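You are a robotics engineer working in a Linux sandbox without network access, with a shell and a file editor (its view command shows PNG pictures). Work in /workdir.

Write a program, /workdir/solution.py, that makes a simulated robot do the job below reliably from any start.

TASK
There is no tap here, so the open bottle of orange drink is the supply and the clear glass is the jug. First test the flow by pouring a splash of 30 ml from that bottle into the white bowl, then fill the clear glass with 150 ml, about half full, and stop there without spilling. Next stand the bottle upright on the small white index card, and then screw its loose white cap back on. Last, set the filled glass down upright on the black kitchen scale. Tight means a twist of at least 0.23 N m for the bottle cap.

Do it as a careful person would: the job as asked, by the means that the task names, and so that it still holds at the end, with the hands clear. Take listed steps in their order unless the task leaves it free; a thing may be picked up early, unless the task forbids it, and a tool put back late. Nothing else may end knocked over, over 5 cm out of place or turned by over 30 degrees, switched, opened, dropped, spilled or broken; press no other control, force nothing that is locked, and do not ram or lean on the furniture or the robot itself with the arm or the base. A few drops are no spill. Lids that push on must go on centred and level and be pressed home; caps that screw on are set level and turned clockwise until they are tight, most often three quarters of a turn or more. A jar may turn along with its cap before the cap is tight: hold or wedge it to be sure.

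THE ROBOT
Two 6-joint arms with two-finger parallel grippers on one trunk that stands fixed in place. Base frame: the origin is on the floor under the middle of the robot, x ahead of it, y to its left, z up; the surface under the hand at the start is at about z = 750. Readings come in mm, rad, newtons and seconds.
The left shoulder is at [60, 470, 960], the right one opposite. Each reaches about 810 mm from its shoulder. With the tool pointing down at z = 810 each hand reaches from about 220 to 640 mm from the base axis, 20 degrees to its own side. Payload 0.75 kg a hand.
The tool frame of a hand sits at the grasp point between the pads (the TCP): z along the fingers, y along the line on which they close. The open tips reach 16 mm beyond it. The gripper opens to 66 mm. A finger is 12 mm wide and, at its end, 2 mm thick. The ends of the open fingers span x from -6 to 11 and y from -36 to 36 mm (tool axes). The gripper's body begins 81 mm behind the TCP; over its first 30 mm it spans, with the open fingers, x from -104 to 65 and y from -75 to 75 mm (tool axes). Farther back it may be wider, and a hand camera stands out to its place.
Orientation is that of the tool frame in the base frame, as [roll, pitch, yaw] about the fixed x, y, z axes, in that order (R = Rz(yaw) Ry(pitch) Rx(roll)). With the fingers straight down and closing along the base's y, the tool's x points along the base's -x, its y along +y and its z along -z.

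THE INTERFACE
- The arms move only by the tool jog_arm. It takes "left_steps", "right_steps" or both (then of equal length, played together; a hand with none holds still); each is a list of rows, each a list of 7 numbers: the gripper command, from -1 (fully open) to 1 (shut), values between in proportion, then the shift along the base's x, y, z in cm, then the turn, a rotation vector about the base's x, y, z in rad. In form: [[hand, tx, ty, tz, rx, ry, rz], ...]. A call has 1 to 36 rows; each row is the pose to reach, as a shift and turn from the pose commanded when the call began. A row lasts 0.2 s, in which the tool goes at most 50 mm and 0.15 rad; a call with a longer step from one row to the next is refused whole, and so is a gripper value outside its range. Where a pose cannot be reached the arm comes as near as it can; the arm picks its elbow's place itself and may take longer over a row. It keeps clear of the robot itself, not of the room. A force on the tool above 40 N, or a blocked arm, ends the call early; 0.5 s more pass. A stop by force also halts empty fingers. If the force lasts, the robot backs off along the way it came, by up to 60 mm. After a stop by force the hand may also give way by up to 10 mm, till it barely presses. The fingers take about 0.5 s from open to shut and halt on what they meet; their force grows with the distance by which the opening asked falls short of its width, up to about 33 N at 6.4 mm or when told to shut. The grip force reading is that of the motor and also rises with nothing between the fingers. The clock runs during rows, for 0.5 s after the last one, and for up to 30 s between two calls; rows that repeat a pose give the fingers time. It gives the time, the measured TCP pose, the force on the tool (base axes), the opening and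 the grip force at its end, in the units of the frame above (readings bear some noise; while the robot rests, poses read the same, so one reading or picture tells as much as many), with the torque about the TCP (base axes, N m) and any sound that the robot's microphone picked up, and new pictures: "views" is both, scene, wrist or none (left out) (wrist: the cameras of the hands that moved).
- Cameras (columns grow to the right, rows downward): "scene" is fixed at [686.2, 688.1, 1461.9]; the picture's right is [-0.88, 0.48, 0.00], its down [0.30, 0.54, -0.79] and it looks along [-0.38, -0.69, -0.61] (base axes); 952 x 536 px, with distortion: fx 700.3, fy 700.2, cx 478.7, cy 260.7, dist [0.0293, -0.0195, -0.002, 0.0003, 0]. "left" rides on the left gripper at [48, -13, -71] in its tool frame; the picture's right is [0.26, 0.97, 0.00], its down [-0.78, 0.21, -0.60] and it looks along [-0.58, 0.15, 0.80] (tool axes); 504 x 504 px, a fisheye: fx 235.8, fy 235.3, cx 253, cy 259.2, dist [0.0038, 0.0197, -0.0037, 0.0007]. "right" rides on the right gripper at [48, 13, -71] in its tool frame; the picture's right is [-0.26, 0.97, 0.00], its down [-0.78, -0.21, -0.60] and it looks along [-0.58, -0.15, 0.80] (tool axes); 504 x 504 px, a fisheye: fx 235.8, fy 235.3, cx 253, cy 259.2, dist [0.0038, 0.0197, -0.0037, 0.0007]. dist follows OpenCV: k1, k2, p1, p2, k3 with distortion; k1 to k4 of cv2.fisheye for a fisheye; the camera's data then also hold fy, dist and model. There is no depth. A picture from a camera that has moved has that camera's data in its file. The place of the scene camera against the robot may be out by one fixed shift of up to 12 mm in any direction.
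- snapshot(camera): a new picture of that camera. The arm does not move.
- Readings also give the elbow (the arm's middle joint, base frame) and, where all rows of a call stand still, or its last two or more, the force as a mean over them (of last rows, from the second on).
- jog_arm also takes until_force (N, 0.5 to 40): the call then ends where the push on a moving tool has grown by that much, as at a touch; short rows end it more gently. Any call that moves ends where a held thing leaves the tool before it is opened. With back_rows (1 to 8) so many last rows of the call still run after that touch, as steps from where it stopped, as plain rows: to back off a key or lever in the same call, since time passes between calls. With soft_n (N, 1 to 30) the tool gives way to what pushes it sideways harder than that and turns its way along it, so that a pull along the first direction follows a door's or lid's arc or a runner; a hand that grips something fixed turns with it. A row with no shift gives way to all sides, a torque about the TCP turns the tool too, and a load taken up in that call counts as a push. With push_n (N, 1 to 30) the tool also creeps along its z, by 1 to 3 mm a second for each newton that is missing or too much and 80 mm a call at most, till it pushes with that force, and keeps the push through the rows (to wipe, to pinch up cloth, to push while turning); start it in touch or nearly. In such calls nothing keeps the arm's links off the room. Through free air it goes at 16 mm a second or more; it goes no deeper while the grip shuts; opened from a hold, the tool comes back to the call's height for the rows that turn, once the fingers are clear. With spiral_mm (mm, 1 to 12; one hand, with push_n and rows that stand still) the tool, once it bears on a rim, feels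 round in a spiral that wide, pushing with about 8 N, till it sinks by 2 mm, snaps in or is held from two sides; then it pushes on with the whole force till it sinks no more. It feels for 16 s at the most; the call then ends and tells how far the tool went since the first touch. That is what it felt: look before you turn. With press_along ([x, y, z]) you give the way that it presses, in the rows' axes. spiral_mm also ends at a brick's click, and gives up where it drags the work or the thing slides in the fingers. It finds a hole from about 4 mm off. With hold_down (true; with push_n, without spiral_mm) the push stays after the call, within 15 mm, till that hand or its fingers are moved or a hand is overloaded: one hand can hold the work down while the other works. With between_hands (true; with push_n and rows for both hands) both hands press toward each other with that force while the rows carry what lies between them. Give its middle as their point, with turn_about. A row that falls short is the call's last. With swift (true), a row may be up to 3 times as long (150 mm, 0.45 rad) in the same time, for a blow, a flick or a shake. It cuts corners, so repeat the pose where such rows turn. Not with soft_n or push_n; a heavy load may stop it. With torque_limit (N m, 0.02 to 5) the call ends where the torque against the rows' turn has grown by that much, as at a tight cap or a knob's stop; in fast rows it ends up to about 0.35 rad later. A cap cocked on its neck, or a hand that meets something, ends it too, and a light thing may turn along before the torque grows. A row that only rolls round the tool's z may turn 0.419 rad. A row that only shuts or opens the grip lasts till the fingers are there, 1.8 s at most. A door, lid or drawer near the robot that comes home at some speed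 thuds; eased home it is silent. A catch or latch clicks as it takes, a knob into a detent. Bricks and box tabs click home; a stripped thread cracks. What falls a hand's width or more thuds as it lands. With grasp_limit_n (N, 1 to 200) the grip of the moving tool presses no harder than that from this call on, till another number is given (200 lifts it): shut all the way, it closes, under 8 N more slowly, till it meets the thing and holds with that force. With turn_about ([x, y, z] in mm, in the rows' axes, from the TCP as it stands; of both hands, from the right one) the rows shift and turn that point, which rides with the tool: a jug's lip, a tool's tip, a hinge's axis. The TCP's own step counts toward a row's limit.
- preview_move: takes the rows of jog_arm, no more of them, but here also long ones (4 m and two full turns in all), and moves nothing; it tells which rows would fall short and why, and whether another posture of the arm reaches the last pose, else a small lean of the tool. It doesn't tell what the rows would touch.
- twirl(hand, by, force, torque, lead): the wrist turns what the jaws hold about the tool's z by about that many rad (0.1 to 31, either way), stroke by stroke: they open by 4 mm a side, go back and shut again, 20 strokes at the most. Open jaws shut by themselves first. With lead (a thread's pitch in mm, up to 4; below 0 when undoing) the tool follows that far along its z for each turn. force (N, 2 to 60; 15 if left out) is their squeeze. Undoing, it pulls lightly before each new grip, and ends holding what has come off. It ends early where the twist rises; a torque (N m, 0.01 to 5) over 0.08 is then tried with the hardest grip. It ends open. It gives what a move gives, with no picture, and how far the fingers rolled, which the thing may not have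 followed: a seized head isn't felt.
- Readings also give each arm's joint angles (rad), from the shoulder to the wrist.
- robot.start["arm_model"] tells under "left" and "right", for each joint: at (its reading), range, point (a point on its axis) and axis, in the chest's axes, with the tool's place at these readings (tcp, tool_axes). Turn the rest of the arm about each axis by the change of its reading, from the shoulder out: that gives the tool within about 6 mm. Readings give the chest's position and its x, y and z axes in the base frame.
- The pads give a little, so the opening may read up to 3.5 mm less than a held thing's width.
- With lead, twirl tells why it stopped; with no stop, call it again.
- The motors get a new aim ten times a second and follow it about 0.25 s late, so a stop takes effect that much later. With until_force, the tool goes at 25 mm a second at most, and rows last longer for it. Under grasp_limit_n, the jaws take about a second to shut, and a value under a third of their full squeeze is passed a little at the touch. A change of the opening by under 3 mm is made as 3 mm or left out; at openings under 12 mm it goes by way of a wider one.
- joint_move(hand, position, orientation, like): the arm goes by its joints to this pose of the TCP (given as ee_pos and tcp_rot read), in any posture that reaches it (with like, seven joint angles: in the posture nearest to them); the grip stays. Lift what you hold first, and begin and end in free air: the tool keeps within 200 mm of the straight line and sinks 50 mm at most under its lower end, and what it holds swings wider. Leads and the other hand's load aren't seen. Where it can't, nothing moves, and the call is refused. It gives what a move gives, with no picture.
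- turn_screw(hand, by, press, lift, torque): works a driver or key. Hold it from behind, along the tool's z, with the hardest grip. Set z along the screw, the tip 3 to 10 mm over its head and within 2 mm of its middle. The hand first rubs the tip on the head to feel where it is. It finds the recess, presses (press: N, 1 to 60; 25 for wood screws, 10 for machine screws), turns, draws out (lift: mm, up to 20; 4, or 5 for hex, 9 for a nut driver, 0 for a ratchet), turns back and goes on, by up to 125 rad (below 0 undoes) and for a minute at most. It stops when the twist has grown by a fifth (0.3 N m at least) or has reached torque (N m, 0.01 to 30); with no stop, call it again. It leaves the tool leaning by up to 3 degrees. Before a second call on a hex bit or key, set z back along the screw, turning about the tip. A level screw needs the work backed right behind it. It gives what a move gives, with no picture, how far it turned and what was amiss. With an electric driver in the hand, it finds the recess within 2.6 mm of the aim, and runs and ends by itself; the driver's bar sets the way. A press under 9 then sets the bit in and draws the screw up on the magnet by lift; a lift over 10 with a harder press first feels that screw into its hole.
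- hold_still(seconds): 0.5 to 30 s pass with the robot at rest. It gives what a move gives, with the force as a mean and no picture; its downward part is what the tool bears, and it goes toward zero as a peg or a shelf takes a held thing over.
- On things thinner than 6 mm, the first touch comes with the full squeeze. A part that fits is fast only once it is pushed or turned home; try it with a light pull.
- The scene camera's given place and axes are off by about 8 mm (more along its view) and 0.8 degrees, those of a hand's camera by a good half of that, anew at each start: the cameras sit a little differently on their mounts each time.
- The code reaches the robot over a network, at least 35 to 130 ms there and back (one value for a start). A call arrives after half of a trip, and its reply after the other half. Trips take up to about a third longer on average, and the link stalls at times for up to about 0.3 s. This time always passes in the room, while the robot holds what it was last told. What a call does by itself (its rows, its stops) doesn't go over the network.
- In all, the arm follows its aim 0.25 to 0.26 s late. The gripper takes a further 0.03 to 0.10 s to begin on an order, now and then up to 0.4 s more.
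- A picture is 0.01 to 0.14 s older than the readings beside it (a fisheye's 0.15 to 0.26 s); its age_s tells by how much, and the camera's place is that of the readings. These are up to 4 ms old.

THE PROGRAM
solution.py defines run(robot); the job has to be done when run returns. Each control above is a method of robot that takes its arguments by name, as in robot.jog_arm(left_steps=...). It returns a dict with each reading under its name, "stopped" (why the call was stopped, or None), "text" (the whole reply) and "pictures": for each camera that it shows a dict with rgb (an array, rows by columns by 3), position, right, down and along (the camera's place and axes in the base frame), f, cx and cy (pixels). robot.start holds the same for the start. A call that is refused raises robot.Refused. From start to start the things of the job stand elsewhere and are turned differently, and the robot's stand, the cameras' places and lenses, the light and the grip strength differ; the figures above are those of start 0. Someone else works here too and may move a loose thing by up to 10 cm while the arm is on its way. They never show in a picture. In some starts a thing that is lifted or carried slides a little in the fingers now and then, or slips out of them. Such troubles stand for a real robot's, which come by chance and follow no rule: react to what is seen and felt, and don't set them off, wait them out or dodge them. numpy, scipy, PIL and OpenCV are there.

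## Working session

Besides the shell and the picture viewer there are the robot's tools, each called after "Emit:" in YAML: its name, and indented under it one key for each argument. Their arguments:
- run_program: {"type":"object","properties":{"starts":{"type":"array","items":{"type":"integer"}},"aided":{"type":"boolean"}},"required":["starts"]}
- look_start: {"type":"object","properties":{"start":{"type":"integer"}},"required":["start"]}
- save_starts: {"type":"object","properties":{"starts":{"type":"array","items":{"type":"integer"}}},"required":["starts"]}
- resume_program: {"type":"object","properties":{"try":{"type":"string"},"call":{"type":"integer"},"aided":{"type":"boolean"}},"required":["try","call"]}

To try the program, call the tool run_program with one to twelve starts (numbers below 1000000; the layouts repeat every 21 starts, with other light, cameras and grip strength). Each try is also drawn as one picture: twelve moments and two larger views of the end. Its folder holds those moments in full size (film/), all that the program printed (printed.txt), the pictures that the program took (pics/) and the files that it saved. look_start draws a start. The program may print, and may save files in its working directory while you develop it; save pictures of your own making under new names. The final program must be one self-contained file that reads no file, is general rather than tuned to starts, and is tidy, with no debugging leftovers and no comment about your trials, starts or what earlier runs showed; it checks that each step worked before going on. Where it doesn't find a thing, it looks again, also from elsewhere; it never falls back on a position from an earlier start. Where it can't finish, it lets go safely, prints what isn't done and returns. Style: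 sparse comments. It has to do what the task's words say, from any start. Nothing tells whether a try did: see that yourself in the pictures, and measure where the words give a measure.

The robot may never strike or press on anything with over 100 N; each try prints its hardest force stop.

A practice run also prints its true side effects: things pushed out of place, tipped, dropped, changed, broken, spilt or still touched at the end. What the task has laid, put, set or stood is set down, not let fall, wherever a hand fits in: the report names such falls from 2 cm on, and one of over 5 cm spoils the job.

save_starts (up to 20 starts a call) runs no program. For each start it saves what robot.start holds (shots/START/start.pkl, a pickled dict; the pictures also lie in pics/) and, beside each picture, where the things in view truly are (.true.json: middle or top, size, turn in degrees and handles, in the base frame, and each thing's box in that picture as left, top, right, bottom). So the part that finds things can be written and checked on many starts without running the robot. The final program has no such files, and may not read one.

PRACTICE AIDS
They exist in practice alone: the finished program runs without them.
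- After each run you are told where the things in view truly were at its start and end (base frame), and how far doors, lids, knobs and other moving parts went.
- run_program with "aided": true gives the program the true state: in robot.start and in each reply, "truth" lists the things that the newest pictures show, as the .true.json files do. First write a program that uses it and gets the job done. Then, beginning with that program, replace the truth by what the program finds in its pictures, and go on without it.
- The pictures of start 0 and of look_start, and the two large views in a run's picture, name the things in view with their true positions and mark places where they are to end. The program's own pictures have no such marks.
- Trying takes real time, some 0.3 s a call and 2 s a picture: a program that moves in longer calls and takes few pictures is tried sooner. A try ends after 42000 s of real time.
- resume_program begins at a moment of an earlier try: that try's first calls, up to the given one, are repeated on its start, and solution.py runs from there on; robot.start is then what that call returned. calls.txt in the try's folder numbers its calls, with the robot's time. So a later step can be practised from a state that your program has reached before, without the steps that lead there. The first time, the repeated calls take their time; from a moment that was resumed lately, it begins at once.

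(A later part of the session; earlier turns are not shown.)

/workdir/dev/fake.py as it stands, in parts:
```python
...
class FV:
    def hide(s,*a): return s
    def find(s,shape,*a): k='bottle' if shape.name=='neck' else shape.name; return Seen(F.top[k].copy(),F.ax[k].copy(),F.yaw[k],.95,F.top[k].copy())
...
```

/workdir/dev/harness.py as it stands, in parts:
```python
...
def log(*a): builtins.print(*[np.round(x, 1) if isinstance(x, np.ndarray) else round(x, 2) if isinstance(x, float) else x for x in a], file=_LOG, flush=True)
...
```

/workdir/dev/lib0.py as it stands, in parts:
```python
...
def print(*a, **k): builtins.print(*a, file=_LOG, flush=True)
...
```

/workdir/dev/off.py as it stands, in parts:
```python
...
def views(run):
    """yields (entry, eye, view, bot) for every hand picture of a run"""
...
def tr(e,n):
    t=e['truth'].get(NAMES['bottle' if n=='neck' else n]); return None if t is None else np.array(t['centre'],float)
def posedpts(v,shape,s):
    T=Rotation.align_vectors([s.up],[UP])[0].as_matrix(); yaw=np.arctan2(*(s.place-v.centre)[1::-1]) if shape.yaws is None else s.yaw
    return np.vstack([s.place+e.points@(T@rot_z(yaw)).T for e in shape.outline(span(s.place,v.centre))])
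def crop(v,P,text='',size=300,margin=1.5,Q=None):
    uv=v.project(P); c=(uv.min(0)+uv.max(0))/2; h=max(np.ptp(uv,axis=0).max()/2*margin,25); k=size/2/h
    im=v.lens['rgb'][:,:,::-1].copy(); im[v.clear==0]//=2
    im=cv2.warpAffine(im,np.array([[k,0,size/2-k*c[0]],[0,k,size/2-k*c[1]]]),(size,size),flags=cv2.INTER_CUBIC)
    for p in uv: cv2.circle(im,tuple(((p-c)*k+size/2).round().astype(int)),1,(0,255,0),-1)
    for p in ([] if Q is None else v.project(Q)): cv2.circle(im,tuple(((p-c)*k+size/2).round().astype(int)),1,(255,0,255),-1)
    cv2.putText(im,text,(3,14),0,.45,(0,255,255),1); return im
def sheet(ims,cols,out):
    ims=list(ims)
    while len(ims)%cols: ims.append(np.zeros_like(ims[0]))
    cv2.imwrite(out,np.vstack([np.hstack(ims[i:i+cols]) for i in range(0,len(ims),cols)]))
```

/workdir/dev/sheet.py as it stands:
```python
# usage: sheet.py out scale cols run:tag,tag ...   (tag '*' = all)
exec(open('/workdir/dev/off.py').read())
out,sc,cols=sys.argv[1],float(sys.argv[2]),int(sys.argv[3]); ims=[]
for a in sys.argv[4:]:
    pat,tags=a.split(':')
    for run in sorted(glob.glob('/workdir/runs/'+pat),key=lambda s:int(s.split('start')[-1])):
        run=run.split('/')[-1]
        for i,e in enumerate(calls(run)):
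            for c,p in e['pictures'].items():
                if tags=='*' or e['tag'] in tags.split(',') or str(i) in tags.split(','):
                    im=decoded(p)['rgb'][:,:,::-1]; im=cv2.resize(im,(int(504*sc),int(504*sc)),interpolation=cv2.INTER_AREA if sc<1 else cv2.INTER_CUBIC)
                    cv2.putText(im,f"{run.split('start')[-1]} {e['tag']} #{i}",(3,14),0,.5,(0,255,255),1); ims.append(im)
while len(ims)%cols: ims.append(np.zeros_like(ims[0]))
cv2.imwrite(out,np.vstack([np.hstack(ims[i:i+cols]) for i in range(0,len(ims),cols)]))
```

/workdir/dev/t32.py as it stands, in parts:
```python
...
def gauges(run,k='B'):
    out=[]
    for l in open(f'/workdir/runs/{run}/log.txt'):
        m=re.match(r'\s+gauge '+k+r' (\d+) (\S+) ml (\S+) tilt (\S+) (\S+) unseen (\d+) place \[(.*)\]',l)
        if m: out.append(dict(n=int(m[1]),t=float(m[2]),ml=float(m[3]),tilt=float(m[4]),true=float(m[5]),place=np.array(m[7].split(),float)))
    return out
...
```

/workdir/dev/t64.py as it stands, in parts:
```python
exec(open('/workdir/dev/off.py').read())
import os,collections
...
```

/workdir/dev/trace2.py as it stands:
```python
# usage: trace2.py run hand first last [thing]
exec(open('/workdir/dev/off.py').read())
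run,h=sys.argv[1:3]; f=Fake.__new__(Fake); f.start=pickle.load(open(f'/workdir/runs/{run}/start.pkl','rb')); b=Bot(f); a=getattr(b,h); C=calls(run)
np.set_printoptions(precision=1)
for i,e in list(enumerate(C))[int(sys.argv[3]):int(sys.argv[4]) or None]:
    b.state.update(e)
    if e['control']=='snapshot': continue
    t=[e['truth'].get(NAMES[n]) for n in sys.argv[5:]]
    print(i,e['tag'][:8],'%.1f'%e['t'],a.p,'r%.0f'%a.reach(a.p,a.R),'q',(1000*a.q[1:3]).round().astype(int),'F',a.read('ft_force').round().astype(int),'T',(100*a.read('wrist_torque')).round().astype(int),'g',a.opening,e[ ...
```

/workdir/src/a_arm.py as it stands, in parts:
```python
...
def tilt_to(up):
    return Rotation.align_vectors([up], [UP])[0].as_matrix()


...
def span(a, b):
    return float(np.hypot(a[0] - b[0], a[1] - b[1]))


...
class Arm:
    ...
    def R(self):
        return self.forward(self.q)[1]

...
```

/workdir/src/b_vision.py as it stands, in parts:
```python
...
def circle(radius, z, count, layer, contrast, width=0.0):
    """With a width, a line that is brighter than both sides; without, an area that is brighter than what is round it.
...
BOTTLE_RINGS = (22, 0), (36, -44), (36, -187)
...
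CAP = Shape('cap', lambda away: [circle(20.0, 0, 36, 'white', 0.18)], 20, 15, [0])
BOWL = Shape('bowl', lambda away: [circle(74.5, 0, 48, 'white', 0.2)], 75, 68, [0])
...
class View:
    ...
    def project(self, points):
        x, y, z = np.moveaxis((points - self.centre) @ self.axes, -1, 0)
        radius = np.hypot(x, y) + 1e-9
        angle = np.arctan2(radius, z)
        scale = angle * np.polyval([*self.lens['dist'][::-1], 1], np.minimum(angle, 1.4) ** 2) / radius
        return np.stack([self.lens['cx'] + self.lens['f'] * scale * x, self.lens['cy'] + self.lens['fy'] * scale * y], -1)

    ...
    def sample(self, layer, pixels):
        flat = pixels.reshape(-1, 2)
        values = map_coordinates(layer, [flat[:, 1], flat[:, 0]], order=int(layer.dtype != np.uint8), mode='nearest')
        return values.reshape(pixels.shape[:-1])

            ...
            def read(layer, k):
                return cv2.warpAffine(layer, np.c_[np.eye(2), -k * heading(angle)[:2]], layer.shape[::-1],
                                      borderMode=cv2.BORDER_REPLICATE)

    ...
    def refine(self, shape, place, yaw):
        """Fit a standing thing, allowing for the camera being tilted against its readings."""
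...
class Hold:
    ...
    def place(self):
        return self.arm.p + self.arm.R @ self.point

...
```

```bash
cd /workdir; grep -h "watch_glass glass" runs/023_start*/log.txt | cut -c1-110 | paste - - | cut -c1-200; cat > dev/t65.py <<'EOF'
# can the left camera confirm the vessel from the pouring pose?
exec(open('/workdir/dev/off.py').read())
import re
ims=[]
for r in sorted(glob.glob('/workdir/runs/023_*'),key=lambda s:int(s.split('start')[-1])):
    run=r.split('/')[-1]; L=open(r+'/log.txt').read().split('\n')
    places={}; hold={}
    for l in L:
        m=re.match(r'  find pour (bowl|glass) \S+ \[(.*?)\]',l)
        if m and m[1] not in hold: places[m[1]]=np.array(m[2].split(),float)
        m=re.match(r'DRY (\w+) point \[(.*?)\] axis \[(.*?)\]',l)
        if m and m[1] not in hold: hold[m[1]]=(np.array(m[2].split(),float),np.radians(np.array(m[3].split(),float)))
    n=0
    for e,eye,v,b in views(run):
        if e['tag']=='GB' and n==0 and 'bowl' in hold:
            n=1; a=b.left; pt,ax=hold['bowl']; v.hide(a.p+a.R@pt,a.R@ax,*BOTTLE_RINGS)
            s=v.find(BOWL,places['bowl'],25); s2=v.refine(BOWL,places['bowl'],0.)
            print(run,'bowl find',s and (round(s.score,2),round(span(s.level,places['bowl']))),'refine',round(s2.score,2),round(span(s2.level,places['bowl'])))
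            ims.append(crop(v,posedpts(v,BOWL,s2),run[9:],300,1.2))
sheet(ims,4,'/workdir/view/a.png')
EOF
python3 dev/t65.py
```

```text
  find watch_glass glass 0.83 [498.6 102.1 846.8] up [-0.4 -1.6] d 19.56	  held watch_glass glass 0.59 at [-72.1   0.9  57. ] axis [-47.9   0.2 -31.5]
  find watch_glass glass 0.82 [513.5  -1.2 843.1] up [ 0.8 -1.1] d 21.96	  held watch_glass glass 0.54 at [-72.6   0.2  56.3] axis [-47.5  -0.7 -32. ]
  find watch_glass glass 0.72 [498.5  78.2 848.8] up [-0.5 -1.4] d 24.68	  held watch_glass glass 0.54 at [-69.4  -2.5  48.8] axis [-47.3  -0.5 -32.4]
  find watch_glass glass 0.77 [500.4 124.2 850. ] up [-0.7 -2.4] d 25.54	  held watch_glass glass 0.49 at [-62.7  -1.9  54.3] axis [-47.9  -0.4 -31.4]
  find watch_glass glass 0.91 [481.2 173.5 841.6] up [-2.4  0.3] d 11.64	  held watch_glass glass 0.44 at [-82.5  -1.4  62.2] axis [-47.1  -0.4 -32.6]
  find watch_glass glass 0.7 [552.2  70.7 846.7] up [-1.3  0.6] d 26.47	  held watch_glass glass 0.64 at [-75.5  -3.6  62.3] axis [-47.8   0.2 -31.7]
  find watch_glass glass 0.7 [512.  177.5 850.6] up [ 2.3 -2.5] d 21.15	  held watch_glass glass 0.63 at [-86.6  -3.1  72.9] axis [-47.3   0.5 -32.3]
  find watch_glass glass 0.68 [542.4  67.2 849.9] up [-5.2  0.8] d 12.66	  held watch_glass glass 0.29 at [-67.   -4.7  60.9] axis [-47.2  -0.1 -32.5]
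  find watch_glass glass 0.76 [502.9  72.1 841.6] up [-2.9 -0.6] d 40.4	  held watch_glass glass 0.43 at [-75.7  -7.1  52.7] axis [-47.4  -0.2 -32.1]
  find watch_glass glass 0.64 [513.1 183.  840.4] up [-5.   4.7] d 21.65	  held watch_glass glass 0.49 at [-97.3   5.8  85.7] axis [-47.1  -0.4 -32.7]
  find watch_glass glass 0.92 [532.9  50.2 846.8] up [-1.2 -1.7] d 36.21	
023_start0 bowl find (np.float64(0.62), 1) refine 0.62 1
023_start1 bowl find (np.float64(0.62), 1) refine 0.62 0
023_start2 bowl find (np.float64(0.61), 2) refine 0.59 1
023_start4 bowl find (np.float64(0.57), 3) refine 0.57 2
023_start7 bowl find (np.float64(0.64), 1) refine 0.64 1
023_start9 bowl find (np.float64(0.66), 3) refine 0.67 3
023_start12 bowl find (np.float64(0.64), 4) refine 0.64 4
023_start19 bowl find (np.float64(0.59), 3) refine 0.2 26
023_start25 bowl find (np.float64(0.66), 1) refine 0.67 1
023_start36 bowl find (np.float64(0.65), 1) refine 0.66 2
023_start41 bowl find (np.float64(0.62), 2) refine 0.62 0
023_start45 bowl find (np.float64(0.7), 3) refine 0.71 2
```

View /workdir/view/a.png

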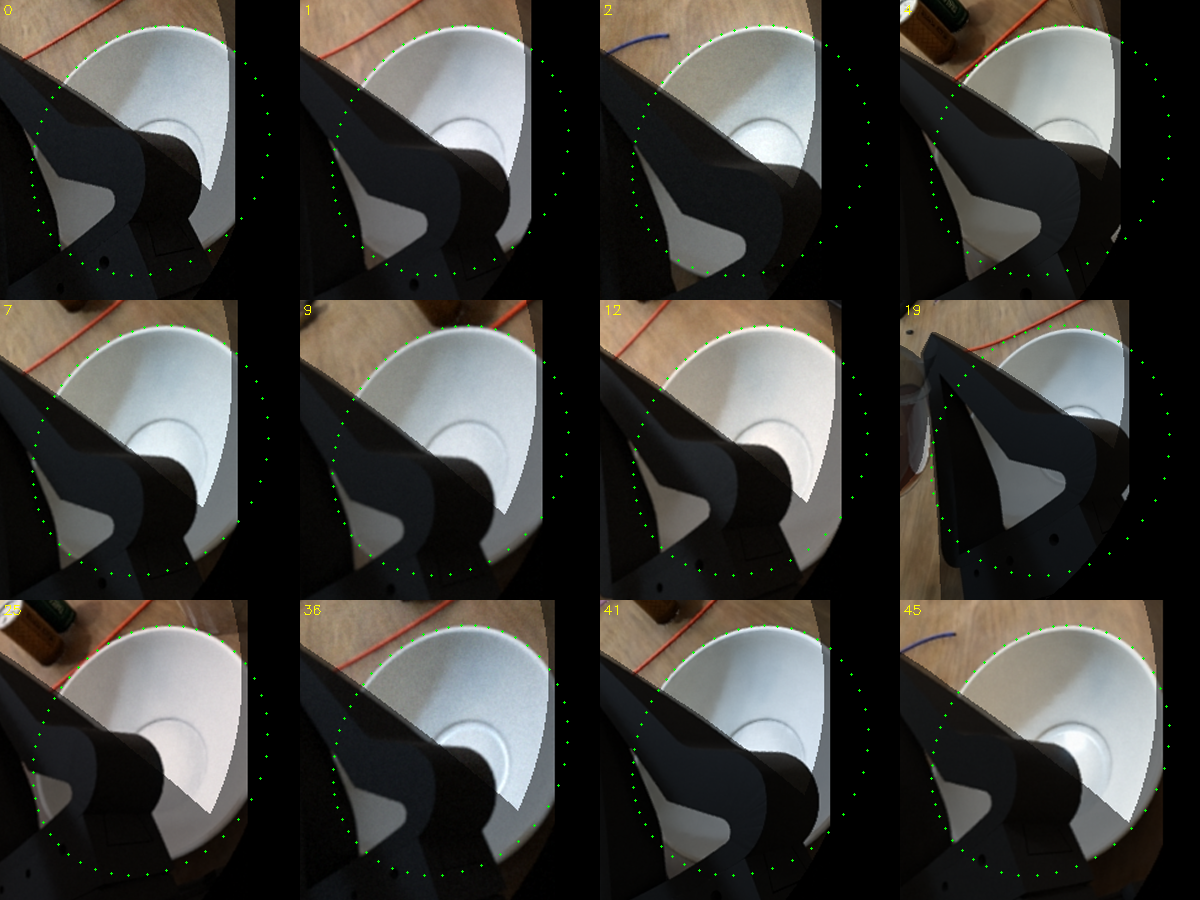

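```bash
cd /workdir; for s in 1 12 2; do sed -n '/DID screw/,$p' runs/023_start$s/log.txt | cut -c1-150 | grep -v "^ *File\|~~\|\^\^" | head -24; done; python3 dev/sheet.py view/a.png 0.75 4 '023_start1:weigh_glass,onto_scale' '023_start12:weigh_glass,onto_scale' '023_start2:weigh_glass,onto_scale'
```

```text
DID screw the cap on 656.4 bottle[482,-201,854]y82t0 cap[482,-201,952]y-27t0 card[480,-200,751]y-90t0 bowl[391,302,784]y-125t0 glass[512,10,796]y-7t0 
  find survey scale 0.74 [323.5  51.  766.1] up [ 0.9 -0. ] d 208.24
  find take_glass scale 1.0 [326.7  54.4 761.9] up [-0.5  0.7] d 4.69
set_opening[30]  669.0 l [ 330.4   97.5 1041.5] F [-6, 12, -6] Tz -0.06 g 29.8 glass[512,10,796]y-7t0
  find take_glass glass 0.96 [508.3  18.1 840.8] up [-2.1  2.7] d 2.14
  find take_glass glass 0.91 [514.3  14.5 842.5] up [-0.3  2.9] d 7.01
set_opening[0]  683.6 l [515.2  53.9 818.7] F [-5, 4, 8] Tz -0.2 g 9.0 glass[501,20,804]y-4t18
  held take_glass glass 0.38 at [ 18.8  35.6 -23.2] axis [ 35.3  -2.  -45.1]
pick_up[35]  687.0 l [515.1  54.2 851.5] F [16, -17, -10] Tz 0.12 g 5.0 glass[509,17,835]y7t29
  held take_glass glass 0.25 at [ 23.9  44.9 -10.8] axis [ 34.5  -1.1 -45.7]
  held put_back glass 0.25 at [ 24.   44.9 -10.8] axis [ 34.5  -1.  -45.7]
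lower[784] True 696.5 l [515.7  54.5 822.7] F [-6, 6, 1] Tz 0.04 g 4.8 glass[510,17,807]y8t29
set_opening[15]  698.9 l [515.   54.2 822.3] F [-3, 3, -1] Tz 0.02 g 15.2 glass[516,19,805]y10t23
set_opening[30]  700.5 l [515.8  54.7 822.7] F [-1, 3, 0] Tz -0.08 g 30.0 glass[518,18,805]y10t21
  find take_glass glass 0.92 [519.2  16.6 838.7] up [-5.2  2.1] d 5.24
  find take_glass glass 0.9 [529.1  15.1 844.9] up [-3.5  1.6] d 10.02
set_opening[0]  719.7 l [537.3  53.3 833.8] F [1, 0, 11] Tz -0.28 g 8.4 glass[525,14,801]y-1t11
  held take_glass glass 0.78 at [  9.8  32.2 -13.1] axis [ 35.4  -1.9 -45. ]
pick_up[35]  722.1 l [535.4  52.  872.8] F [1, 0, -11] Tz 0.16 g 6.0 glass[532,14,835]y5t13
  held take_glass glass 0.8 at [ 7.1 34.6 -4.7] axis [ 32.4   1.  -47.3]
hoist[894]  725.1 l [532.6  54.9 890.7] F [1, -4, 4] Tz 0.13 g 6.0 glass[528,18,853]y5t13
  held onto_scale glass 0.8 at [ 7.5 34.5 -6.2] axis [ 32.8   1.8 -46.9]
  find onto_scale scale 0.63 [336.1  64.3 766.4] up [-0.1 -1.1] d 13.61
lower[824] True 738.5 l [349.1  80.6 854.4] F [-1, 4, 0] Tz -0.02 g 6.0 glass[332,44,819]y-11t10
DID screw the cap on 618.4 bottle[450,-238,854]y-102t0 cap[450,-238,952]y-56t0 card[476,-254,751]y-44t0 bowl[338,252,784]y100t0 glass[490,94,796]y102t
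  find survey scale 0.72 [358.6  23.3 764.2] up [-0.7 -0.7] d 218.69
  find take_glass scale 1.0 [338.3  21.3 762.6] up [-1.3  0.8] d 20.4
set_opening[30]  630.8 l [ 362.8   68.3 1032.1] F [-11, 15, -8] Tz 0.03 g 30.0 glass[490,94,796]y102t0
  find take_glass glass 1.0 [494.5  95.1 844.6] up [-1.1  0.9] d 21.27
  find take_glass glass 0.77 [497.6  93.  842.8] up [1.7 2.8] d 3.76
set_opening[0]  640.5 l [500.  131.5 827.7] F [-1, 0, 7] Tz -0.01 g 3.9 glass[494,97,798]y108t3
  held take_glass glass 0.73 at [ 10.9  34.1 -14.8] axis [ 14.8  -4.2 -55.2]
pick_up[35]  642.7 l [499.9 130.8 858. ] F [0, 0, -12] Tz 0.06 g 3.5 glass[496,96,827]y110t4
  held take_glass glass 0.71 at [ 11.7  33.5 -15.1] axis [ 14.4  -5.8 -55.2]
stretch[]  647.0 l [485.  141.6 889.1] F [6, -7, 1] Tz 0.03 g 3.5 glass[481,107,859]y110t4
hoist[888]  647.0 l [485.  141.6 889.1] F [6, -7, 1] Tz 0.03 g 3.5 glass[481,107,859]y110t4
  held onto_scale glass 0.64 at [ 11.7  36.9 -11.7] axis [ 16.6  -6.4 -54.5]
  find onto_scale scale 0.72 [342.4  17.8 767.2] up [0.8 0.4] d 5.46
lower[814] True 659.6 l [350.5  51.3 847. ] F [1, 0, 2] Tz 0.07 g 3.4 glass[335,22,816]y89t3
set_opening[13]  661.1 l [350.4  51.7 846.9] F [-3, 7, 0] Tz 0.06 g 13.4 glass[336,22,814]y94t0
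set_opening[30]  662.7 l [350.3  51.3 847.4] F [-3, 6, 1] Tz 0.07 g 30.4 glass[336,22,814]y94t0
  find weigh_glass glass 0.48 [340.6  17.5 861.7] up [0.3 2.3] d 2.81
TROUBLE Trouble weigh_glass the glass does not stand on the scale
Traceback (most recent call last):
DID screw the cap on 512.3 bottle[495,-182,854]y19t0 cap[495,-182,952]y-28t0 card[496,-176,751]y-74t0 bowl[347,347,784]y-168t0 glass[488,177,796]y-16t
  find survey scale 0.76 [332.5  75.6 764.6] up [ 0.3 -0.1] d 182.65
  find take_glass scale 1.0 [339.3  75.7 762. ] up [0.4 0.2] d 6.77
set_opening[30]  525.2 l [ 334.2  121.7 1029.7] F [0, 1, 5] Tz -0.01 g 30.0 glass[488,177,796]y-16t0
  find take_glass glass 0.84 [488.6 182.9 841.3] up [0.3 2.1] d 0.87
  find take_glass glass 0.81 [493.7 181.1 842.4] up [2.9 2.3] d 5.41
set_opening[0]  535.9 l [496.  218.4 828.6] F [6, -4, 7] Tz 0.04 g 3.0 glass[491,179,797]y-13t2
  held take_glass glass 0.72 at [  8.2  34.4 -12.8] axis [ 12.4  -2.1 -55.9]
pick_up[35]  538.2 l [495.7 218.7 861.1] F [-3, 0, -12] Tz -0.02 g 3.0 glass[490,180,829]y-13t2
  held take_glass glass 0.71 at [  8.1  35.1 -11.4] axis [ 12.1  -2.9 -55.9]
hoist[889]  541.2 l [492.5 220.5 887.8] F [-2, 1, -12] Tz 0.06 g 3.0 glass[487,183,855]y-13t2
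  held onto_scale glass 0.71 at [ 8.3 38.9 -8.7] axis [ 14.8  -3.8 -55.2]
  find onto_scale scale 0.74 [344.1  70.7 767.1] up [ 2.1 -0.7] d 7.02
lower[816] True 556.2 l [356.2 104.5 847.4] F [4, -5, 5] Tz -0.07 g 3.0 glass[335,70,815]y-37t2
set_opening[13]  558.2 l [355.7 104.7 847.3] F [3, -4, 1] Tz 0.04 g 13.0 glass[335,70,814]y-37t0
set_opening[30]  560.3 l [356.3 105.1 847.3] F [3, -2, 1] Tz -0.03 g 30.0 glass[335,70,814]y-37t0
  find weigh_glass glass 0.71 [337.8  70.9 860.3] up [ 0.4 -0.2] d 1.83
DID set the glass on the scale 575.7 bottle[495,-182,854]y19t0 cap[495,-182,952]y-28t0 card[496,-176,751]y-74t0 bowl[347,347,784]y-168t0 glass[335,70,
real minutes 14.09
```

View /workdir/view/a.png

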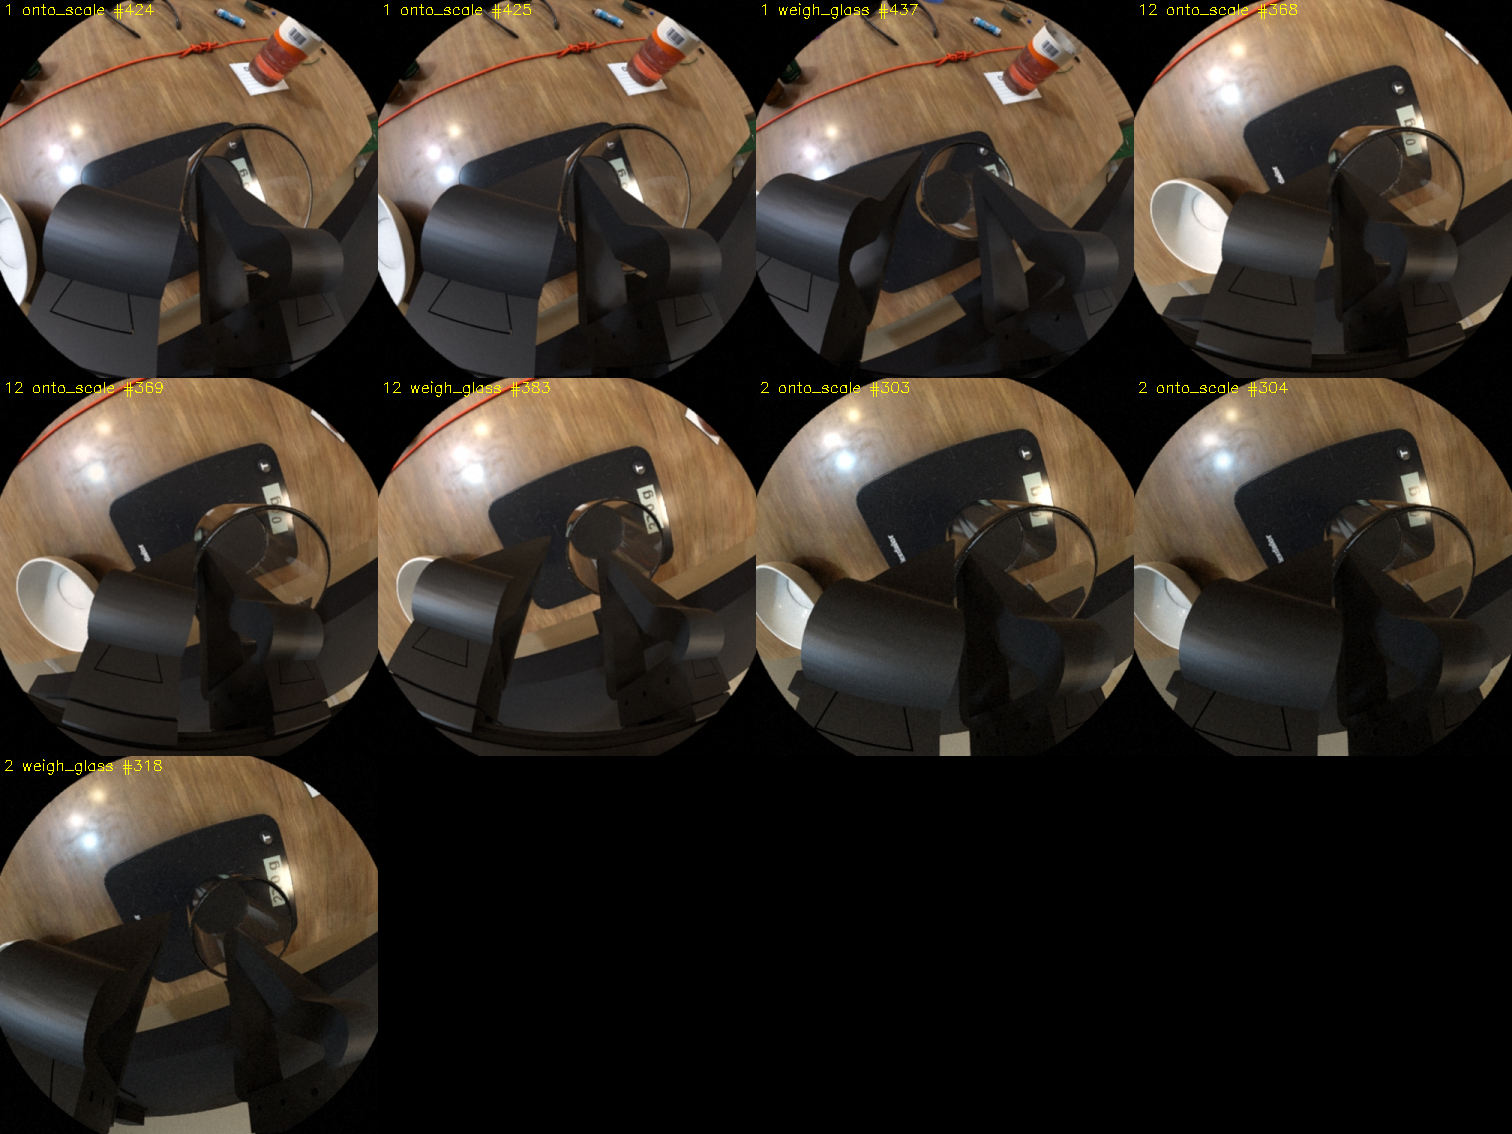

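```bash
cd /workdir; python3 dev/trace2.py 023_start1 left 0 0 glass | awk '$3>672 && $3<742' | cut -c1-170 | head -42; for s in 19 36; do grep "take_glass\|set_opening\[0\]\|pick_up" runs/023_start$s/log.txt | tail -6 | cut -c1-150; done; grep -h "set_opening\[0\].*glass\[\|pick_up.*glass\[" runs/02[012]*/log.txt runs/019*/log.txt | cut -c1-130
```

```text
374 take_gla 672.1 [465.   79.5 959.3] r477 q [ 382 1527] F [-7  8  1] T [25 23 16] g 29.8 0.0  [512, 10, 796] y-7 t0
376 take_gla 674.4 [514.9  58.5 871.6] r495 q [ 639 1426] F [-11  12   4] T [24 21 21] g 29.8 0.1  [512, 10, 796] y-7 t0
378 take_gla 676.0 [520.5  51.6 862.1] r504 q [ 681 1377] F [-16  16   2] T [-18 -17 -18] g 29.8 0.1  [512, 10, 796] y-7 t0
379 take_gla 677.2 [522.8  53.4 863.4] r505 q [ 682 1368] F [-8  7 -5] T [-15 -14 -12] g 29.8 0.0  [512, 10, 796] y-7 t0
380 take_gla 679.1 [522.6  50.7 833.4] r503 q [ 737 1382] F [-2  3  9] T [24 33 20] g 29.8 0.1  [512, 10, 796] y-7 t0
381 take_gla 680.1 [523.5  49.6 833.7] r502 q [ 738 1384] F [ 6 -5 11] T [20 45 20] g 29.8 0.0  [512, 10, 796] y-7 t0
382 take_gla 681.0 [522.5  50.2 832.9] r502 q [ 737 1386] F [ 5 -4 11] T [-34  18 -22] g 30.0 0.0  [511, 11, 797] y-7 t1
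383 take_gla 682.0 [518.5  56.1 818.2] r499 q [ 752 1401] F [ 3 -3  5] T [-32   7  -1] g 29.8 0.6  [501, 19, 803] y-6 t16
384 take_gla 683.6 [515.2  53.9 818.7] r499 q [ 750 1401] F [-5  4  8] T [-42  39 -18] g 9.0 24.0  [501, 20, 804] y-4 t18
386 take_gla 685.8 [516.6  56.4 845.1] r504 q [ 705 1377] F [ -2   1 -13] T [-10 -20 -21] g 5.0 23.7  [511, 20, 827] y7 t28
387 take_gla 687.0 [515.1  54.2 851.5] r502 q [ 691 1386] F [ 16 -17 -10] T [45 13 13] g 5.0 23.7  [509, 17, 835] y7 t29
390 put_back 688.4 [513.7  53.3 852.4] r502 q [ 688 1388] F [ 12 -12 -10] T [ -2 -10 -13] g 5.0 24.1  [509, 17, 836] y7 t29
391 put_back 689.6 [515.9  52.5 839.8] r500 q [ 712 1398] F [ 2 -4  3] T [37 23 23] g 5.0 23.8  [510, 15, 824] y7 t29
392 put_back 690.6 [514.1  53.9 834. ] r500 q [ 719 1400] F [-12  13   1] T [-14 -20 -18] g 5.0 24.3  [508, 16, 818] y7 t29
393 put_back 691.6 [514.1  54.4 829.7] r499 q [ 726 1403] F [ 2 -4  4] T [39 20 23] g 5.0 24.2  [508, 17, 813] y7 t29
394 put_back 692.6 [513.5  55.3 824.6] r498 q [ 733 1408] F [ 0 -1  4] T [35 19 20] g 4.8 23.7  [507, 18, 809] y7 t29
395 put_back 693.5 [513.6  54.6 822.9] r498 q [ 737 1408] F [-2  1  5] T [36 34 15] g 5.0 23.6  [507, 18, 806] y7 t29
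396 put_back 694.5 [514.6  53.8 823.5] r498 q [ 738 1408] F [-3  2  8] T [31 38 15] g 4.8 24.1  [509, 17, 807] y7 t29
397 put_back 695.5 [515.2  53.6 821.9] r498 q [ 742 1408] F [-4  6  9] T [24 42 16] g 4.8 24.2  [509, 17, 807] y7 t29
398 put_back 696.5 [515.7  54.5 822.7] r498 q [ 740 1408] F [-6  6  1] T [-26 -19 -18] g 4.8 24.2  [510, 17, 807] y8 t29
399 put_back 698.9 [515.   54.2 822.3] r498 q [ 740 1408] F [-3  3 -1] T [-19 -14 -12] g 15.2 0.4  [516, 19, 805] y10 t23
400 put_back 700.5 [515.8  54.7 822.7] r498 q [ 740 1408] F [-1  3  0] T [-26   1  -9] g 30.0 0.1  [518, 18, 805] y10 t21
401 put_back 702.3 [514.2  56.3 865.6] r502 q [ 661 1388] F [ -2   1 -10] T [-25 -20 -18] g 30.0 0.1  [532, 10, 798] y8 t4
402 put_back 703.2 [516.1  54.1 871.2] r504 q [ 658 1377] F [-2  3 -9] T [-23 -20 -17] g 30.0 0.0  [532, 10, 798] y8 t4
403 take_gla 705.0 [ 493.4   76.  1000.5] r506 q [ 403 1360] F [ 3 -1 -7] T [-20 -24 -12] g 30.0 0.1  [532, 10, 798] y8 t4
404 take_gla 706.2 [455.8  85.7 997.9] r469 q [ 286 1571] F [ 14 -16   2] T [23 24 21] g 30.0 0.0  [532, 10, 798] y8 t4
405 take_gla 707.6 [462.8  77.1 945.7] r466 q [ 389 1585] F [-3  2  4] T [23 17 20] g 30.0 0.1  [532, 10, 798] y8 t4
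407 take_gla 709.9 [521.9  57.6 862.8] r487 q [ 661 1473] F [-13  13   5] T [24  6 28] g 30.0 0.0  [532, 10, 798] y8 t4
408 take_gla 710.9 [526.3  56.3 867.6] r489 q [ 661 1459] F [-12  13   4] T [29 -2 18] g 30.0 0.1  [532, 10, 798] y8 t4
409 take_gla 711.9 [526.9  53.4 870.4] r491 q [ 663 1449] F [-12  15   3] T [-21  -6 -25] g 30.0 0.0  [532, 10, 798] y8 t4
411 take_gla 713.2 [535.7  51.9 867.9] r499 q [ 688 1403] F [-13  15   3] T [-26 -12 -25] g 30.0 0.0  [532, 10, 798] y8 t4
412 take_gla 715.1 [538.2  52.1 837.2] r499 q [ 750 1405] F [-6  6 10] T [13 26 22] g 30.0 0.1  [532, 11, 798] y8 t4
413 take_gla 716.1 [539.   51.3 836.5] r499 q [ 754 1403] F [-2  2  8] T [ 2 24  9] g 30.0 0.0  [532, 12, 799] y8 t5
414 take_gla 717.1 [538.   51.9 834.1] r499 q [ 756 1405] F [ 6 -6 10] T [-17  40  -7] g 30.0 0.1  [531, 13, 799] y8 t6
415 take_gla 718.1 [538.   52.6 833.8] r498 q [ 756 1407] F [ 7 -6 10] T [-40  52 -25] g 30.0 0.1  [531, 13, 799] y8 t6
416 take_gla 719.7 [537.3  53.3 833.8] r498 q [ 754 1407] F [ 1  0 11] T [-44  43 -20] g 8.4 24.9  [525, 14, 801] y-1 t11
418 take_gla 722.1 [535.4  52.  872.8] r500 q [ 681 1398] F [  1   0 -11] T [-10 -10 -29] g 6.0 23.9  [532, 14, 835] y5 t13
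420 onto_sca 723.9 [533.5  54.  897.8] r501 q [ 632 1395] F [  1  -1 -12] T [-14 -14 -23] g 6.0 24.1  [530, 16, 861] y5 t13
421 onto_sca 725.1 [532.6  54.9 890.7] r499 q [ 641 1401] F [ 1 -4  4] T [42  5 20] g 6.0 24.5  [528, 18, 853] y5 t13
422 onto_sca 728.7 [344.5  82.  895.6] r357 q [ 218 2079] F [ 10 -14 -10] T [ 25 -12   7] g 6.0 23.9  [328, 48, 859] y-12 t9
423 onto_sca 729.6 [345.5  80.5 890.7] r358 q [ 234 2077] F [-7 11  3] T [31 -9 32] g 6.0 24.4  [328, 47, 853] y-13 t9
426 onto_sca 731.4 [346.5  81.  871.7] r354 q [ 279 2093] F [ 0 -2  1] T [ 25 -14  33] g 6.0 24.2  [329, 46, 835] y-13 t9
  find take_glass glass 0.99 [505.9 135.8 845.5] up [0.2 3.7] d 16.81
  find take_glass glass 0.79 [507.  134.2 844. ] up [1.4 5.4] d 2.0
set_opening[0]  461.4 l [510.1 172.  829.3] F [2, -2, 8] Tz 0.05 g 4.4 glass[501,133,797]y-135t2
  held take_glass glass 0.8 at [  9.2  34.9 -13.5] axis [  9.5  -2.1 -56.5]
pick_up[35]  463.8 l [511.1 172.4 862.4] F [-2, 0, -13] Tz 0.09 g 4.4 glass[502,135,828]y-137t2
  held take_glass glass 0.79 at [  7.7  35.3 -11.1] axis [  8.6  -3.1 -56.6]
  find take_glass glass 0.94 [510.8 189.3 842.4] up [0.4 1.1] d 10.67
  find take_glass glass 0.83 [512.5 191.  843.1] up [2.2 2.2] d 2.35
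set_opening[0]  516.9 l [511.9 229.6 825.8] F [15, -10, 0] Tz 0.02 g 4.5 glass[508,192,796]y80t1
  held take_glass glass 0.84 at [  9.5  35.1 -15.1] axis [  9.8  -2.6 -56.4]
pick_up[35]  519.0 l [512.  231.7 858.2] F [0, 1, -12] Tz 0.0 g 4.5 glass[508,195,827]y79t2
  held take_glass glass 0.77 at [  8.1  35.8 -12.3] axis [  8.5  -3.2 -56.6]
set_opening[0]  714.5 l [523.3  51.1 836.1] F [-3, -1, 17] Tz -0.16 g 7.8 glass[508,14,799]y-12t6
pick_up[35]  718.2 l [523.9  51.8 867.7] F [3, -2, -11] Tz -0.01 g 5.0 glass[520,13,825]y-3t10
set_opening[0]  756.6 l [522.2  52.3 838.4] F [2, -5, 18] Tz -0.29 g 7.6 glass[507,14,798]y-13t4
pick_up[35]  760.2 l [522.5  52.5 873.4] F [2, -2, -10] Tz -0.0 g 4.6 glass[518,11,829]y-3t8
set_opening[0]  794.5 l [548.2 134.  829.9] F [-2, 0, 7] Tz 0.0 g 7.2 glass[537,94,799]y-93t5
pick_up[35]  796.8 l [549.2 133.  863.3] F [1, -2, -11] Tz 0.13 g 6.4 glass[541,96,828]y-92t5
set_opening[0]  352.9 l [521.5  49.9 840.4] F [3, -2, 15] Tz -0.05 g 7.2 glass[506,11,798]y-14t4
pick_up[35]  356.9 l [520.5  51.9 872. ] F [0, 1, -12] Tz 0.12 g 4.5 glass[515,10,827]y-5t8
set_opening[0]  274.9 l [549.4 110.6 829.3] F [-2, 3, 6] Tz -0.05 g 8.6 glass[545,85,801]y-92t10
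pick_up[35]  278.4 l [549.3 111.3 862. ] F [-2, 2, -13] Tz 0.12 g 7.2 glass[549,87,829]y-88t9
```

```bash
cd /workdir; cat > dev/t66.py <<'EOF'
# cap on the bottle, or the open neck?
exec(open('/workdir/dev/off.py').read())
import re
ims=[]
for r in sorted(glob.glob('/workdir/runs/023_*'),key=lambda s:int(s.split('start')[-1])):
    run=r.split('/')[-1]; L=open(r+'/log.txt').read().split('\n')
    P=[m for l in L for m in [re.match(r'  find tighten_cap cap (\S+) ?(?:\[(.*?)\])?',l)] if m]
    k=0; out=[]
    for e,eye,v,b in views(run):
        if e['tag']=='tighten_cap' and eye.arm.name=='right' and k<len(P):
            m=P[k]; k+=1
            if not m[2]: continue
            s=v.refine(CAP._replace(height=210),np.array(m[2].split(),float),0.)
            pts=s.place+np.vstack([circle(q,0,24,None,0).points for q in (4,8,12)])@tilt_to(s.up).T
            px=v.project(pts); pale=v.sample(v.layers['pale'],px); w=v.sample(v.layers['white'],px); dr=v.sample(v.layers['drink'],px)
            on=np.linalg.norm((tr(e,'cap')-tr(e,'bottle'))[:2])<5
            out.append(f"{'' if on else 'OPEN '}{float(m[1]):.2f}/p{np.percentile(pale,25):.2f}/w{np.median(w):.0f}/z{s.place[2]:.0f}")
            if k<=2: ims.append(crop(v,posedpts(v,CAP,s),run[9:],220,1.8))
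    print(run,*out[:9])
sheet(ims,6,'/workdir/view/a.png')
EOF
python3 dev/t66.py
```

```text
023_start0 OPEN 0.97/p0.32/w60/z951 OPEN 0.80/p0.33/w90/z948 OPEN 0.85/p0.70/w87/z948
023_start1 1.00/p1.00/w257/z964 0.96/p1.01/w259/z963 0.97/p1.00/w262/z963 1.00/p1.00/w262/z963 0.99/p1.00/w262/z962 1.00/p1.00/w262/z962 1.00/p1.00/w262/z962 0.92/p1.00/w262/z961
023_start2 1.00/p0.85/w195/z965 0.97/p0.89/w200/z960 1.00/p0.89/w207/z960 0.98/p0.88/w191/z962 0.98/p0.88/w196/z959 0.99/p0.88/w197/z958 1.00/p0.93/w248/z960
023_start4 1.00/p1.02/w194/z962 0.93/p1.04/w200/z963 0.99/p1.04/w204/z963 0.46/p0.68/w76/z971 0.48/p0.69/w91/z968 0.93/p0.99/w205/z964 0.99/p1.04/w209/z963 1.00/p1.03/w197/z962 1.00/p1.03/w211/z962
023_start7 OPEN 0.63/p0.80/w80/z957 OPEN 0.52/p0.70/w32/z936 OPEN 0.44/p0.77/w35/z941 OPEN 0.55/p0.73/w18/z960 OPEN 0.60/p0.73/w16/z958 OPEN 0.55/p0.69/w24/z947 OPEN 0.63/p0.72/w30/z938 OPEN 0.71/p0.65/w17/z943 OPEN 0.60/p0.79/w22/z950
023_start9
023_start12 0.97/p1.05/w191/z964 0.88/p1.06/w203/z967 0.86/p1.05/w212/z965 0.84/p1.05/w203/z964 0.85/p1.05/w193/z963 0.85/p1.05/w210/z963 0.98/p1.03/w209/z963
023_start19 1.00/p1.06/w206/z965 0.82/p1.11/w229/z965 0.99/p1.10/w206/z966 0.99/p1.10/w196/z964 0.98/p1.10/w198/z963 0.97/p1.05/w237/z963
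023_start25 1.00/p1.04/w209/z961 0.98/p1.06/w222/z964 1.00/p1.06/w231/z963
023_start36 1.00/p1.03/w229/z964 0.89/p1.06/w201/z967 0.99/p1.06/w200/z968 1.00/p1.06/w199/z967 1.00/p1.06/w211/z965 1.00/p1.06/w241/z964
023_start41
023_start45
```

View /workdir/view/a.png

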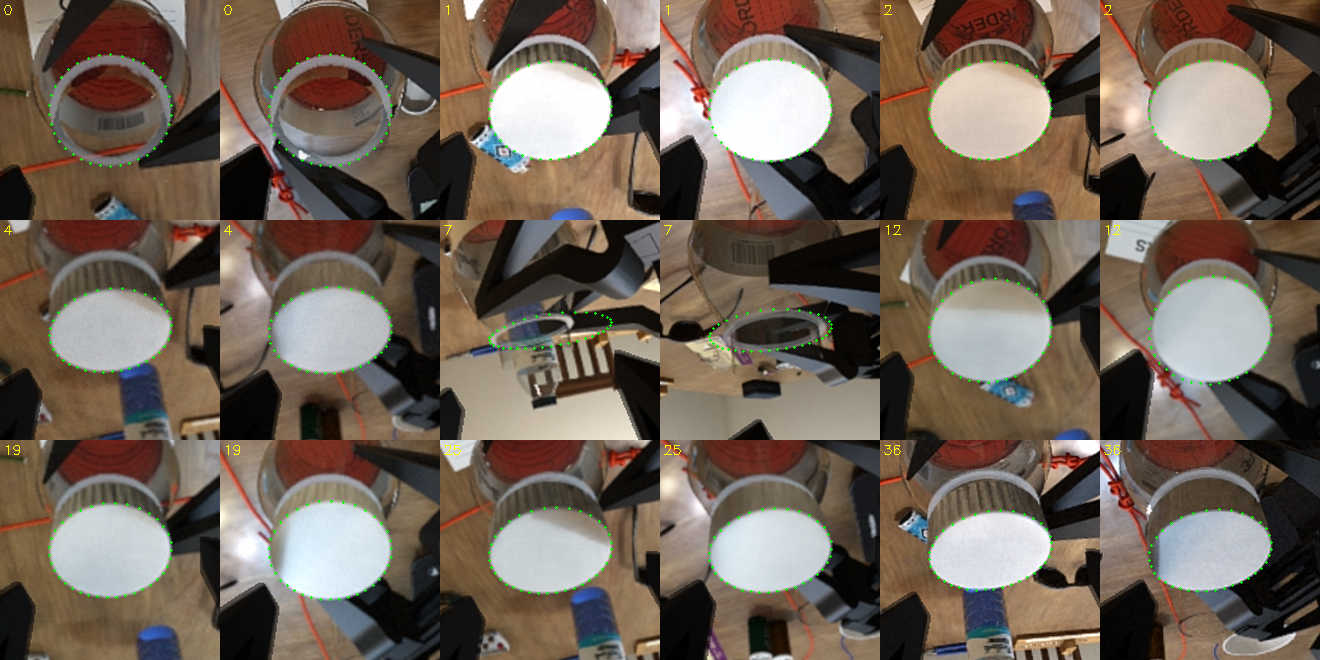

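```bash
cd /workdir; cp -r src old/src_pre24; cat dev/ed.py; grep -h "held seat_cap neck" runs/023_start{0,1,2,12,19,36}/log.txt | cut -c1-60 | awk '{printf "%s ", $4} END {print ""}'; grep -h "held seat_cap" runs/023_start0/log.txt | cut -c1-100; cat dev/fake.py | head -70
```

```text
def sub(path, pairs):
    s=open(path).read()
    for a,b in pairs:
        assert s.count(a)==1,(path,s.count(a),a[:60])
        s=s.replace(a,b)
    open(path,'w').write(s)
def between(path,a,b,new):
    s=open(path).read(); i,j=s.index(a),s.index(b,s.index(a)); open(path,'w').write(s[:i]+new+s[j:])
0.75 0.71 0.8 0.78 0.71 0.66 0.71 0.66 0.68 0.63 0.83 0.8 0.71 0.77 0.73 0.69 0.68 0.66 0.66 0.66 0.57 0.86 0.78 0.77 0.68 0.73 0.91 0.82 0.83 0.71 0.83 0.75 0.78 
  held seat_cap cap 0.87 at [4.9 0.3 5.2] axis [ -2.3   0.5 -57.2]
  held seat_cap neck 0.75 at [ 9.5 -0.3 34. ] axis [ -2.3   0.  -57.3]
  held seat_cap cap 0.86 at [4.8 0.3 5.4] axis [ -1.8   0.7 -57.3]
  held seat_cap neck 0.71 at [ 6.4 -0.2 42.3] axis [ -1.8  -0.  -57.3]
# perfect stand-in (kinematics + fake vision) for offline checks; run from tmp/
exec(open('/workdir/solution.py').read())
import json,glob,sys
def things(n):
    out={}
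    for m in (n,(n+21)%42):
      for f in glob.glob(f'/workdir/shots/{m}/pics/*.true.json'):
        for t in json.load(open(f))['things']:
            if t['centre'][0]<720: out.setdefault(t['name'],t)
    return out
HALF=dict(bottle=85,cap=7.5,card=1,bowl=34,glass=46,scale=9)
class Fake:
    Refused=KeyError
    def __init__(s,n):
        s.start=pickle.load(open(f'/workdir/shots/{n}/start.pkl','rb')); T=things(n); b=Bot(s); s.arms=dict(left=b.left,right=b.right)
        s.top={k:np.array(T[v]['centre'],float)+UP*HALF[k] for k,v in NAMES.items()}; s.yaw={k:np.radians(T[v]['yaw']) for k,v in NAMES.items()}; s.ax={k:UP for k in NAMES}
        s.q={h:a.q for h,a in s.arms.items()}; s.cmd={h:a.forward(a.q)[:2] for h,a in s.arms.items()}; s.t=0; s.w=dict(left=66.,right=66.); s.att={}; s.turn=0; s.worst={}; s.start['truth']=s.rep()['truth']; s.said=set()
    def rep(s,stop=None):
        r={'t':s.t,'stopped':stop,'text':'','truth':[dict(name=v,centre=(s.top[k]-s.ax[k]*HALF[k]).tolist(),yaw=np.degrees(s.yaw[k]),tilt=0,foot_top_z=0) for k,v in NAMES.items()]}
        for h,q in s.q.items(): r.update({f'{h}_joint angles':np.insert(q,2,0),f'{h}_grip_width':s.w[h],f'{h}_ft_force':[0,0,0],f'{h}_wrist_torque':np.array([0,0,.05+.45*(s.turn>4.71)])*(1 if h=='right' else -1)})
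        return r
    def say(s,*a):
        if a[:3] not in s.said: s.said.add(a[:3]); print('  !!',*a,[f.name for f in traceback.extract_stack() if f.name not in ('g','say','to','jog_arm','call','_logged','send','_lsend','follow','<module>','go','carry')])
    def to(s,h,p,R):
        a=s.arms[h]; q=a.inverse(p,R)+[0,.025,.006,0,.003,0]; q=q+a.yielding(q,a.load); p,R,_=a.forward(q)
        if h in s.att:
            k,pt,ax=s.att[h]; c=p+R@pt; c0=s.top[k]
            floor={'bottle':937+18*(span(c,s.top['scale'])<80),'glass':842+18*(span(c,s.top['scale'])<80),'cap':s.top['bottle'][2]+(23 if span(c,s.top['bottle'])<2.5 or c0[2]<s.top['bottle'][2]+30 else 32) if span(c,s.top['bottle'])<20 else 765}[k]
            if c[2]<floor and (R@ax)[2]>.9: q=a.inverse(p+UP*(floor-c[2]),R); p,R,_=a.forward(q)
            s.top[k],s.ax[k]=p+R@pt,R@ax
            if k=='bottle':
                if (s.top[k]-187*s.ax[k])[0]<222 or span(p+R@[-104,0,-96],a.shoulder)<130: s.say(TAG[0],'stand',round((s.top[k]-187*s.ax[k])[0]),round(span(p+R@[-104,0,-96],a.shoulder)))
                for o,r,z in (('glass',40,842),('bowl',75,818),('scale',120,768)):
                    for d in range(0,190,20):
                        c=s.top[k]-s.ax[k]*d; rr=18 if d<10 else 36; e=s.ax[k][2]
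                        if span(c,s.top[o])<r+rr and c[2]-rr*np.sqrt(max(1-e*e,0))-7*e<z+3 and (o!='scale' or TAG[0] not in ('put_back','take_bottle','onto_card','weigh')): s.say(TAG[0],'bottle near',o,c.round())
        if np.abs(q-s.q[h]).max()>.6 or np.any(q<a.LOW-.05) or np.any(q>a.HIGH+.05) or a.reach(p,R)>(596 if h=='left' and p[1]<0 else 570): s.say(TAG[0],h,'range',q.round(2),np.abs(q-s.q[h]).max().round(2),round(a.reach(p,R)))
        s.q[h]=q; held=s.att.get(h,[0])[0]
        gaps=[(round(a.room(p,R,s.top[k],r,z)),k[:2]) for k,r,z in (('bottle',36,905),('glass',40,842),('bowl',75,818)) if k!=held and not (k=='glass' and 'glass' in TAG[0] or k=='glass' and TAG[0]=='onto_scale' or k=='bottle' and h=='left' and span(p,s.top[k])<70)]
        o=s.arms['left' if h=='right' else 'right']; po,Ro,_=o.forward(s.q[o.name]); gaps.append((round(a.room_to(p,R,po,Ro)),'hands'))
        s.worst[TAG[0]]=min(s.worst.get(TAG[0],(999,'')),*gaps)
    def grip(s,h,g):
        p,R,_=s.arms[h].forward(s.q[h]); w=33*(1-g)
        for k,width,near in (('cap',40,np.linalg.norm(s.top['cap']-p)<20),('bottle',34.8,np.linalg.norm(s.top['bottle']-p)<14),('cone',52,np.linalg.norm(s.top['bottle']-p)<45 and h=='left'),('glass',2,abs(span(s.top['glass'],p)-38)<10 and p[2]<s.top['glass'][2])):
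            if h in s.att: k=s.att[h][0]; width=s.w[h]; near=True
            if near and w<width:
                s.w[h]=width
                if h not in s.att and k!='cone': s.att[h]=k,R.T@(s.top[k]-p),R.T@s.ax[k]
                return
        s.w[h]=w; s.att.pop(h,None)
    def joint_move(s,hand,position,orientation,like): s.cmd[hand]=np.array(position),Rotation.from_euler('xyz',orientation).as_matrix(); s.to(hand,*s.cmd[hand]); return s.rep()
    def jog_arm(s,**a):
        for h in s.q:
            p0,R0=s.cmd[h]
            for r in a.get(h+'_steps',[]):
                s.grip(h,r[0]); last=s.cmd[h][1]; s.cmd[h]=p0+10*np.array(r[1:4]),rot(r[4:])@R0; s.to(h,*s.cmd[h]); s.t+=.2
                if TAG[0]=='tighten_cap' and h in s.att: s.turn-=rotvec(s.cmd[h][1]@last.T)[2]
        s.t+=.5; return s.rep()
    def snapshot(s,camera): return s.rep()
    def hold_still(s,seconds): s.t+=seconds; return s.rep()
class FV:
    def hide(s,*a): return s
    def find(s,shape,*a): k='bottle' if shape.name=='neck' else shape.name; return Seen(F.top[k].copy(),F.ax[k].copy(),F.yaw[k],.95,F.top[k].copy())
    refine=polish=held=find
Eye.look=lambda s:FV()
import os
if os.path.exists('/workdir/dev/fakepour.py'): exec(open('/workdir/dev/fakepour.py').read())
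for n in map(int,sys.argv[1:]):
    F=Fake(n); TRUTH.clear(); _truth(F.start)
    try: go(F)
```

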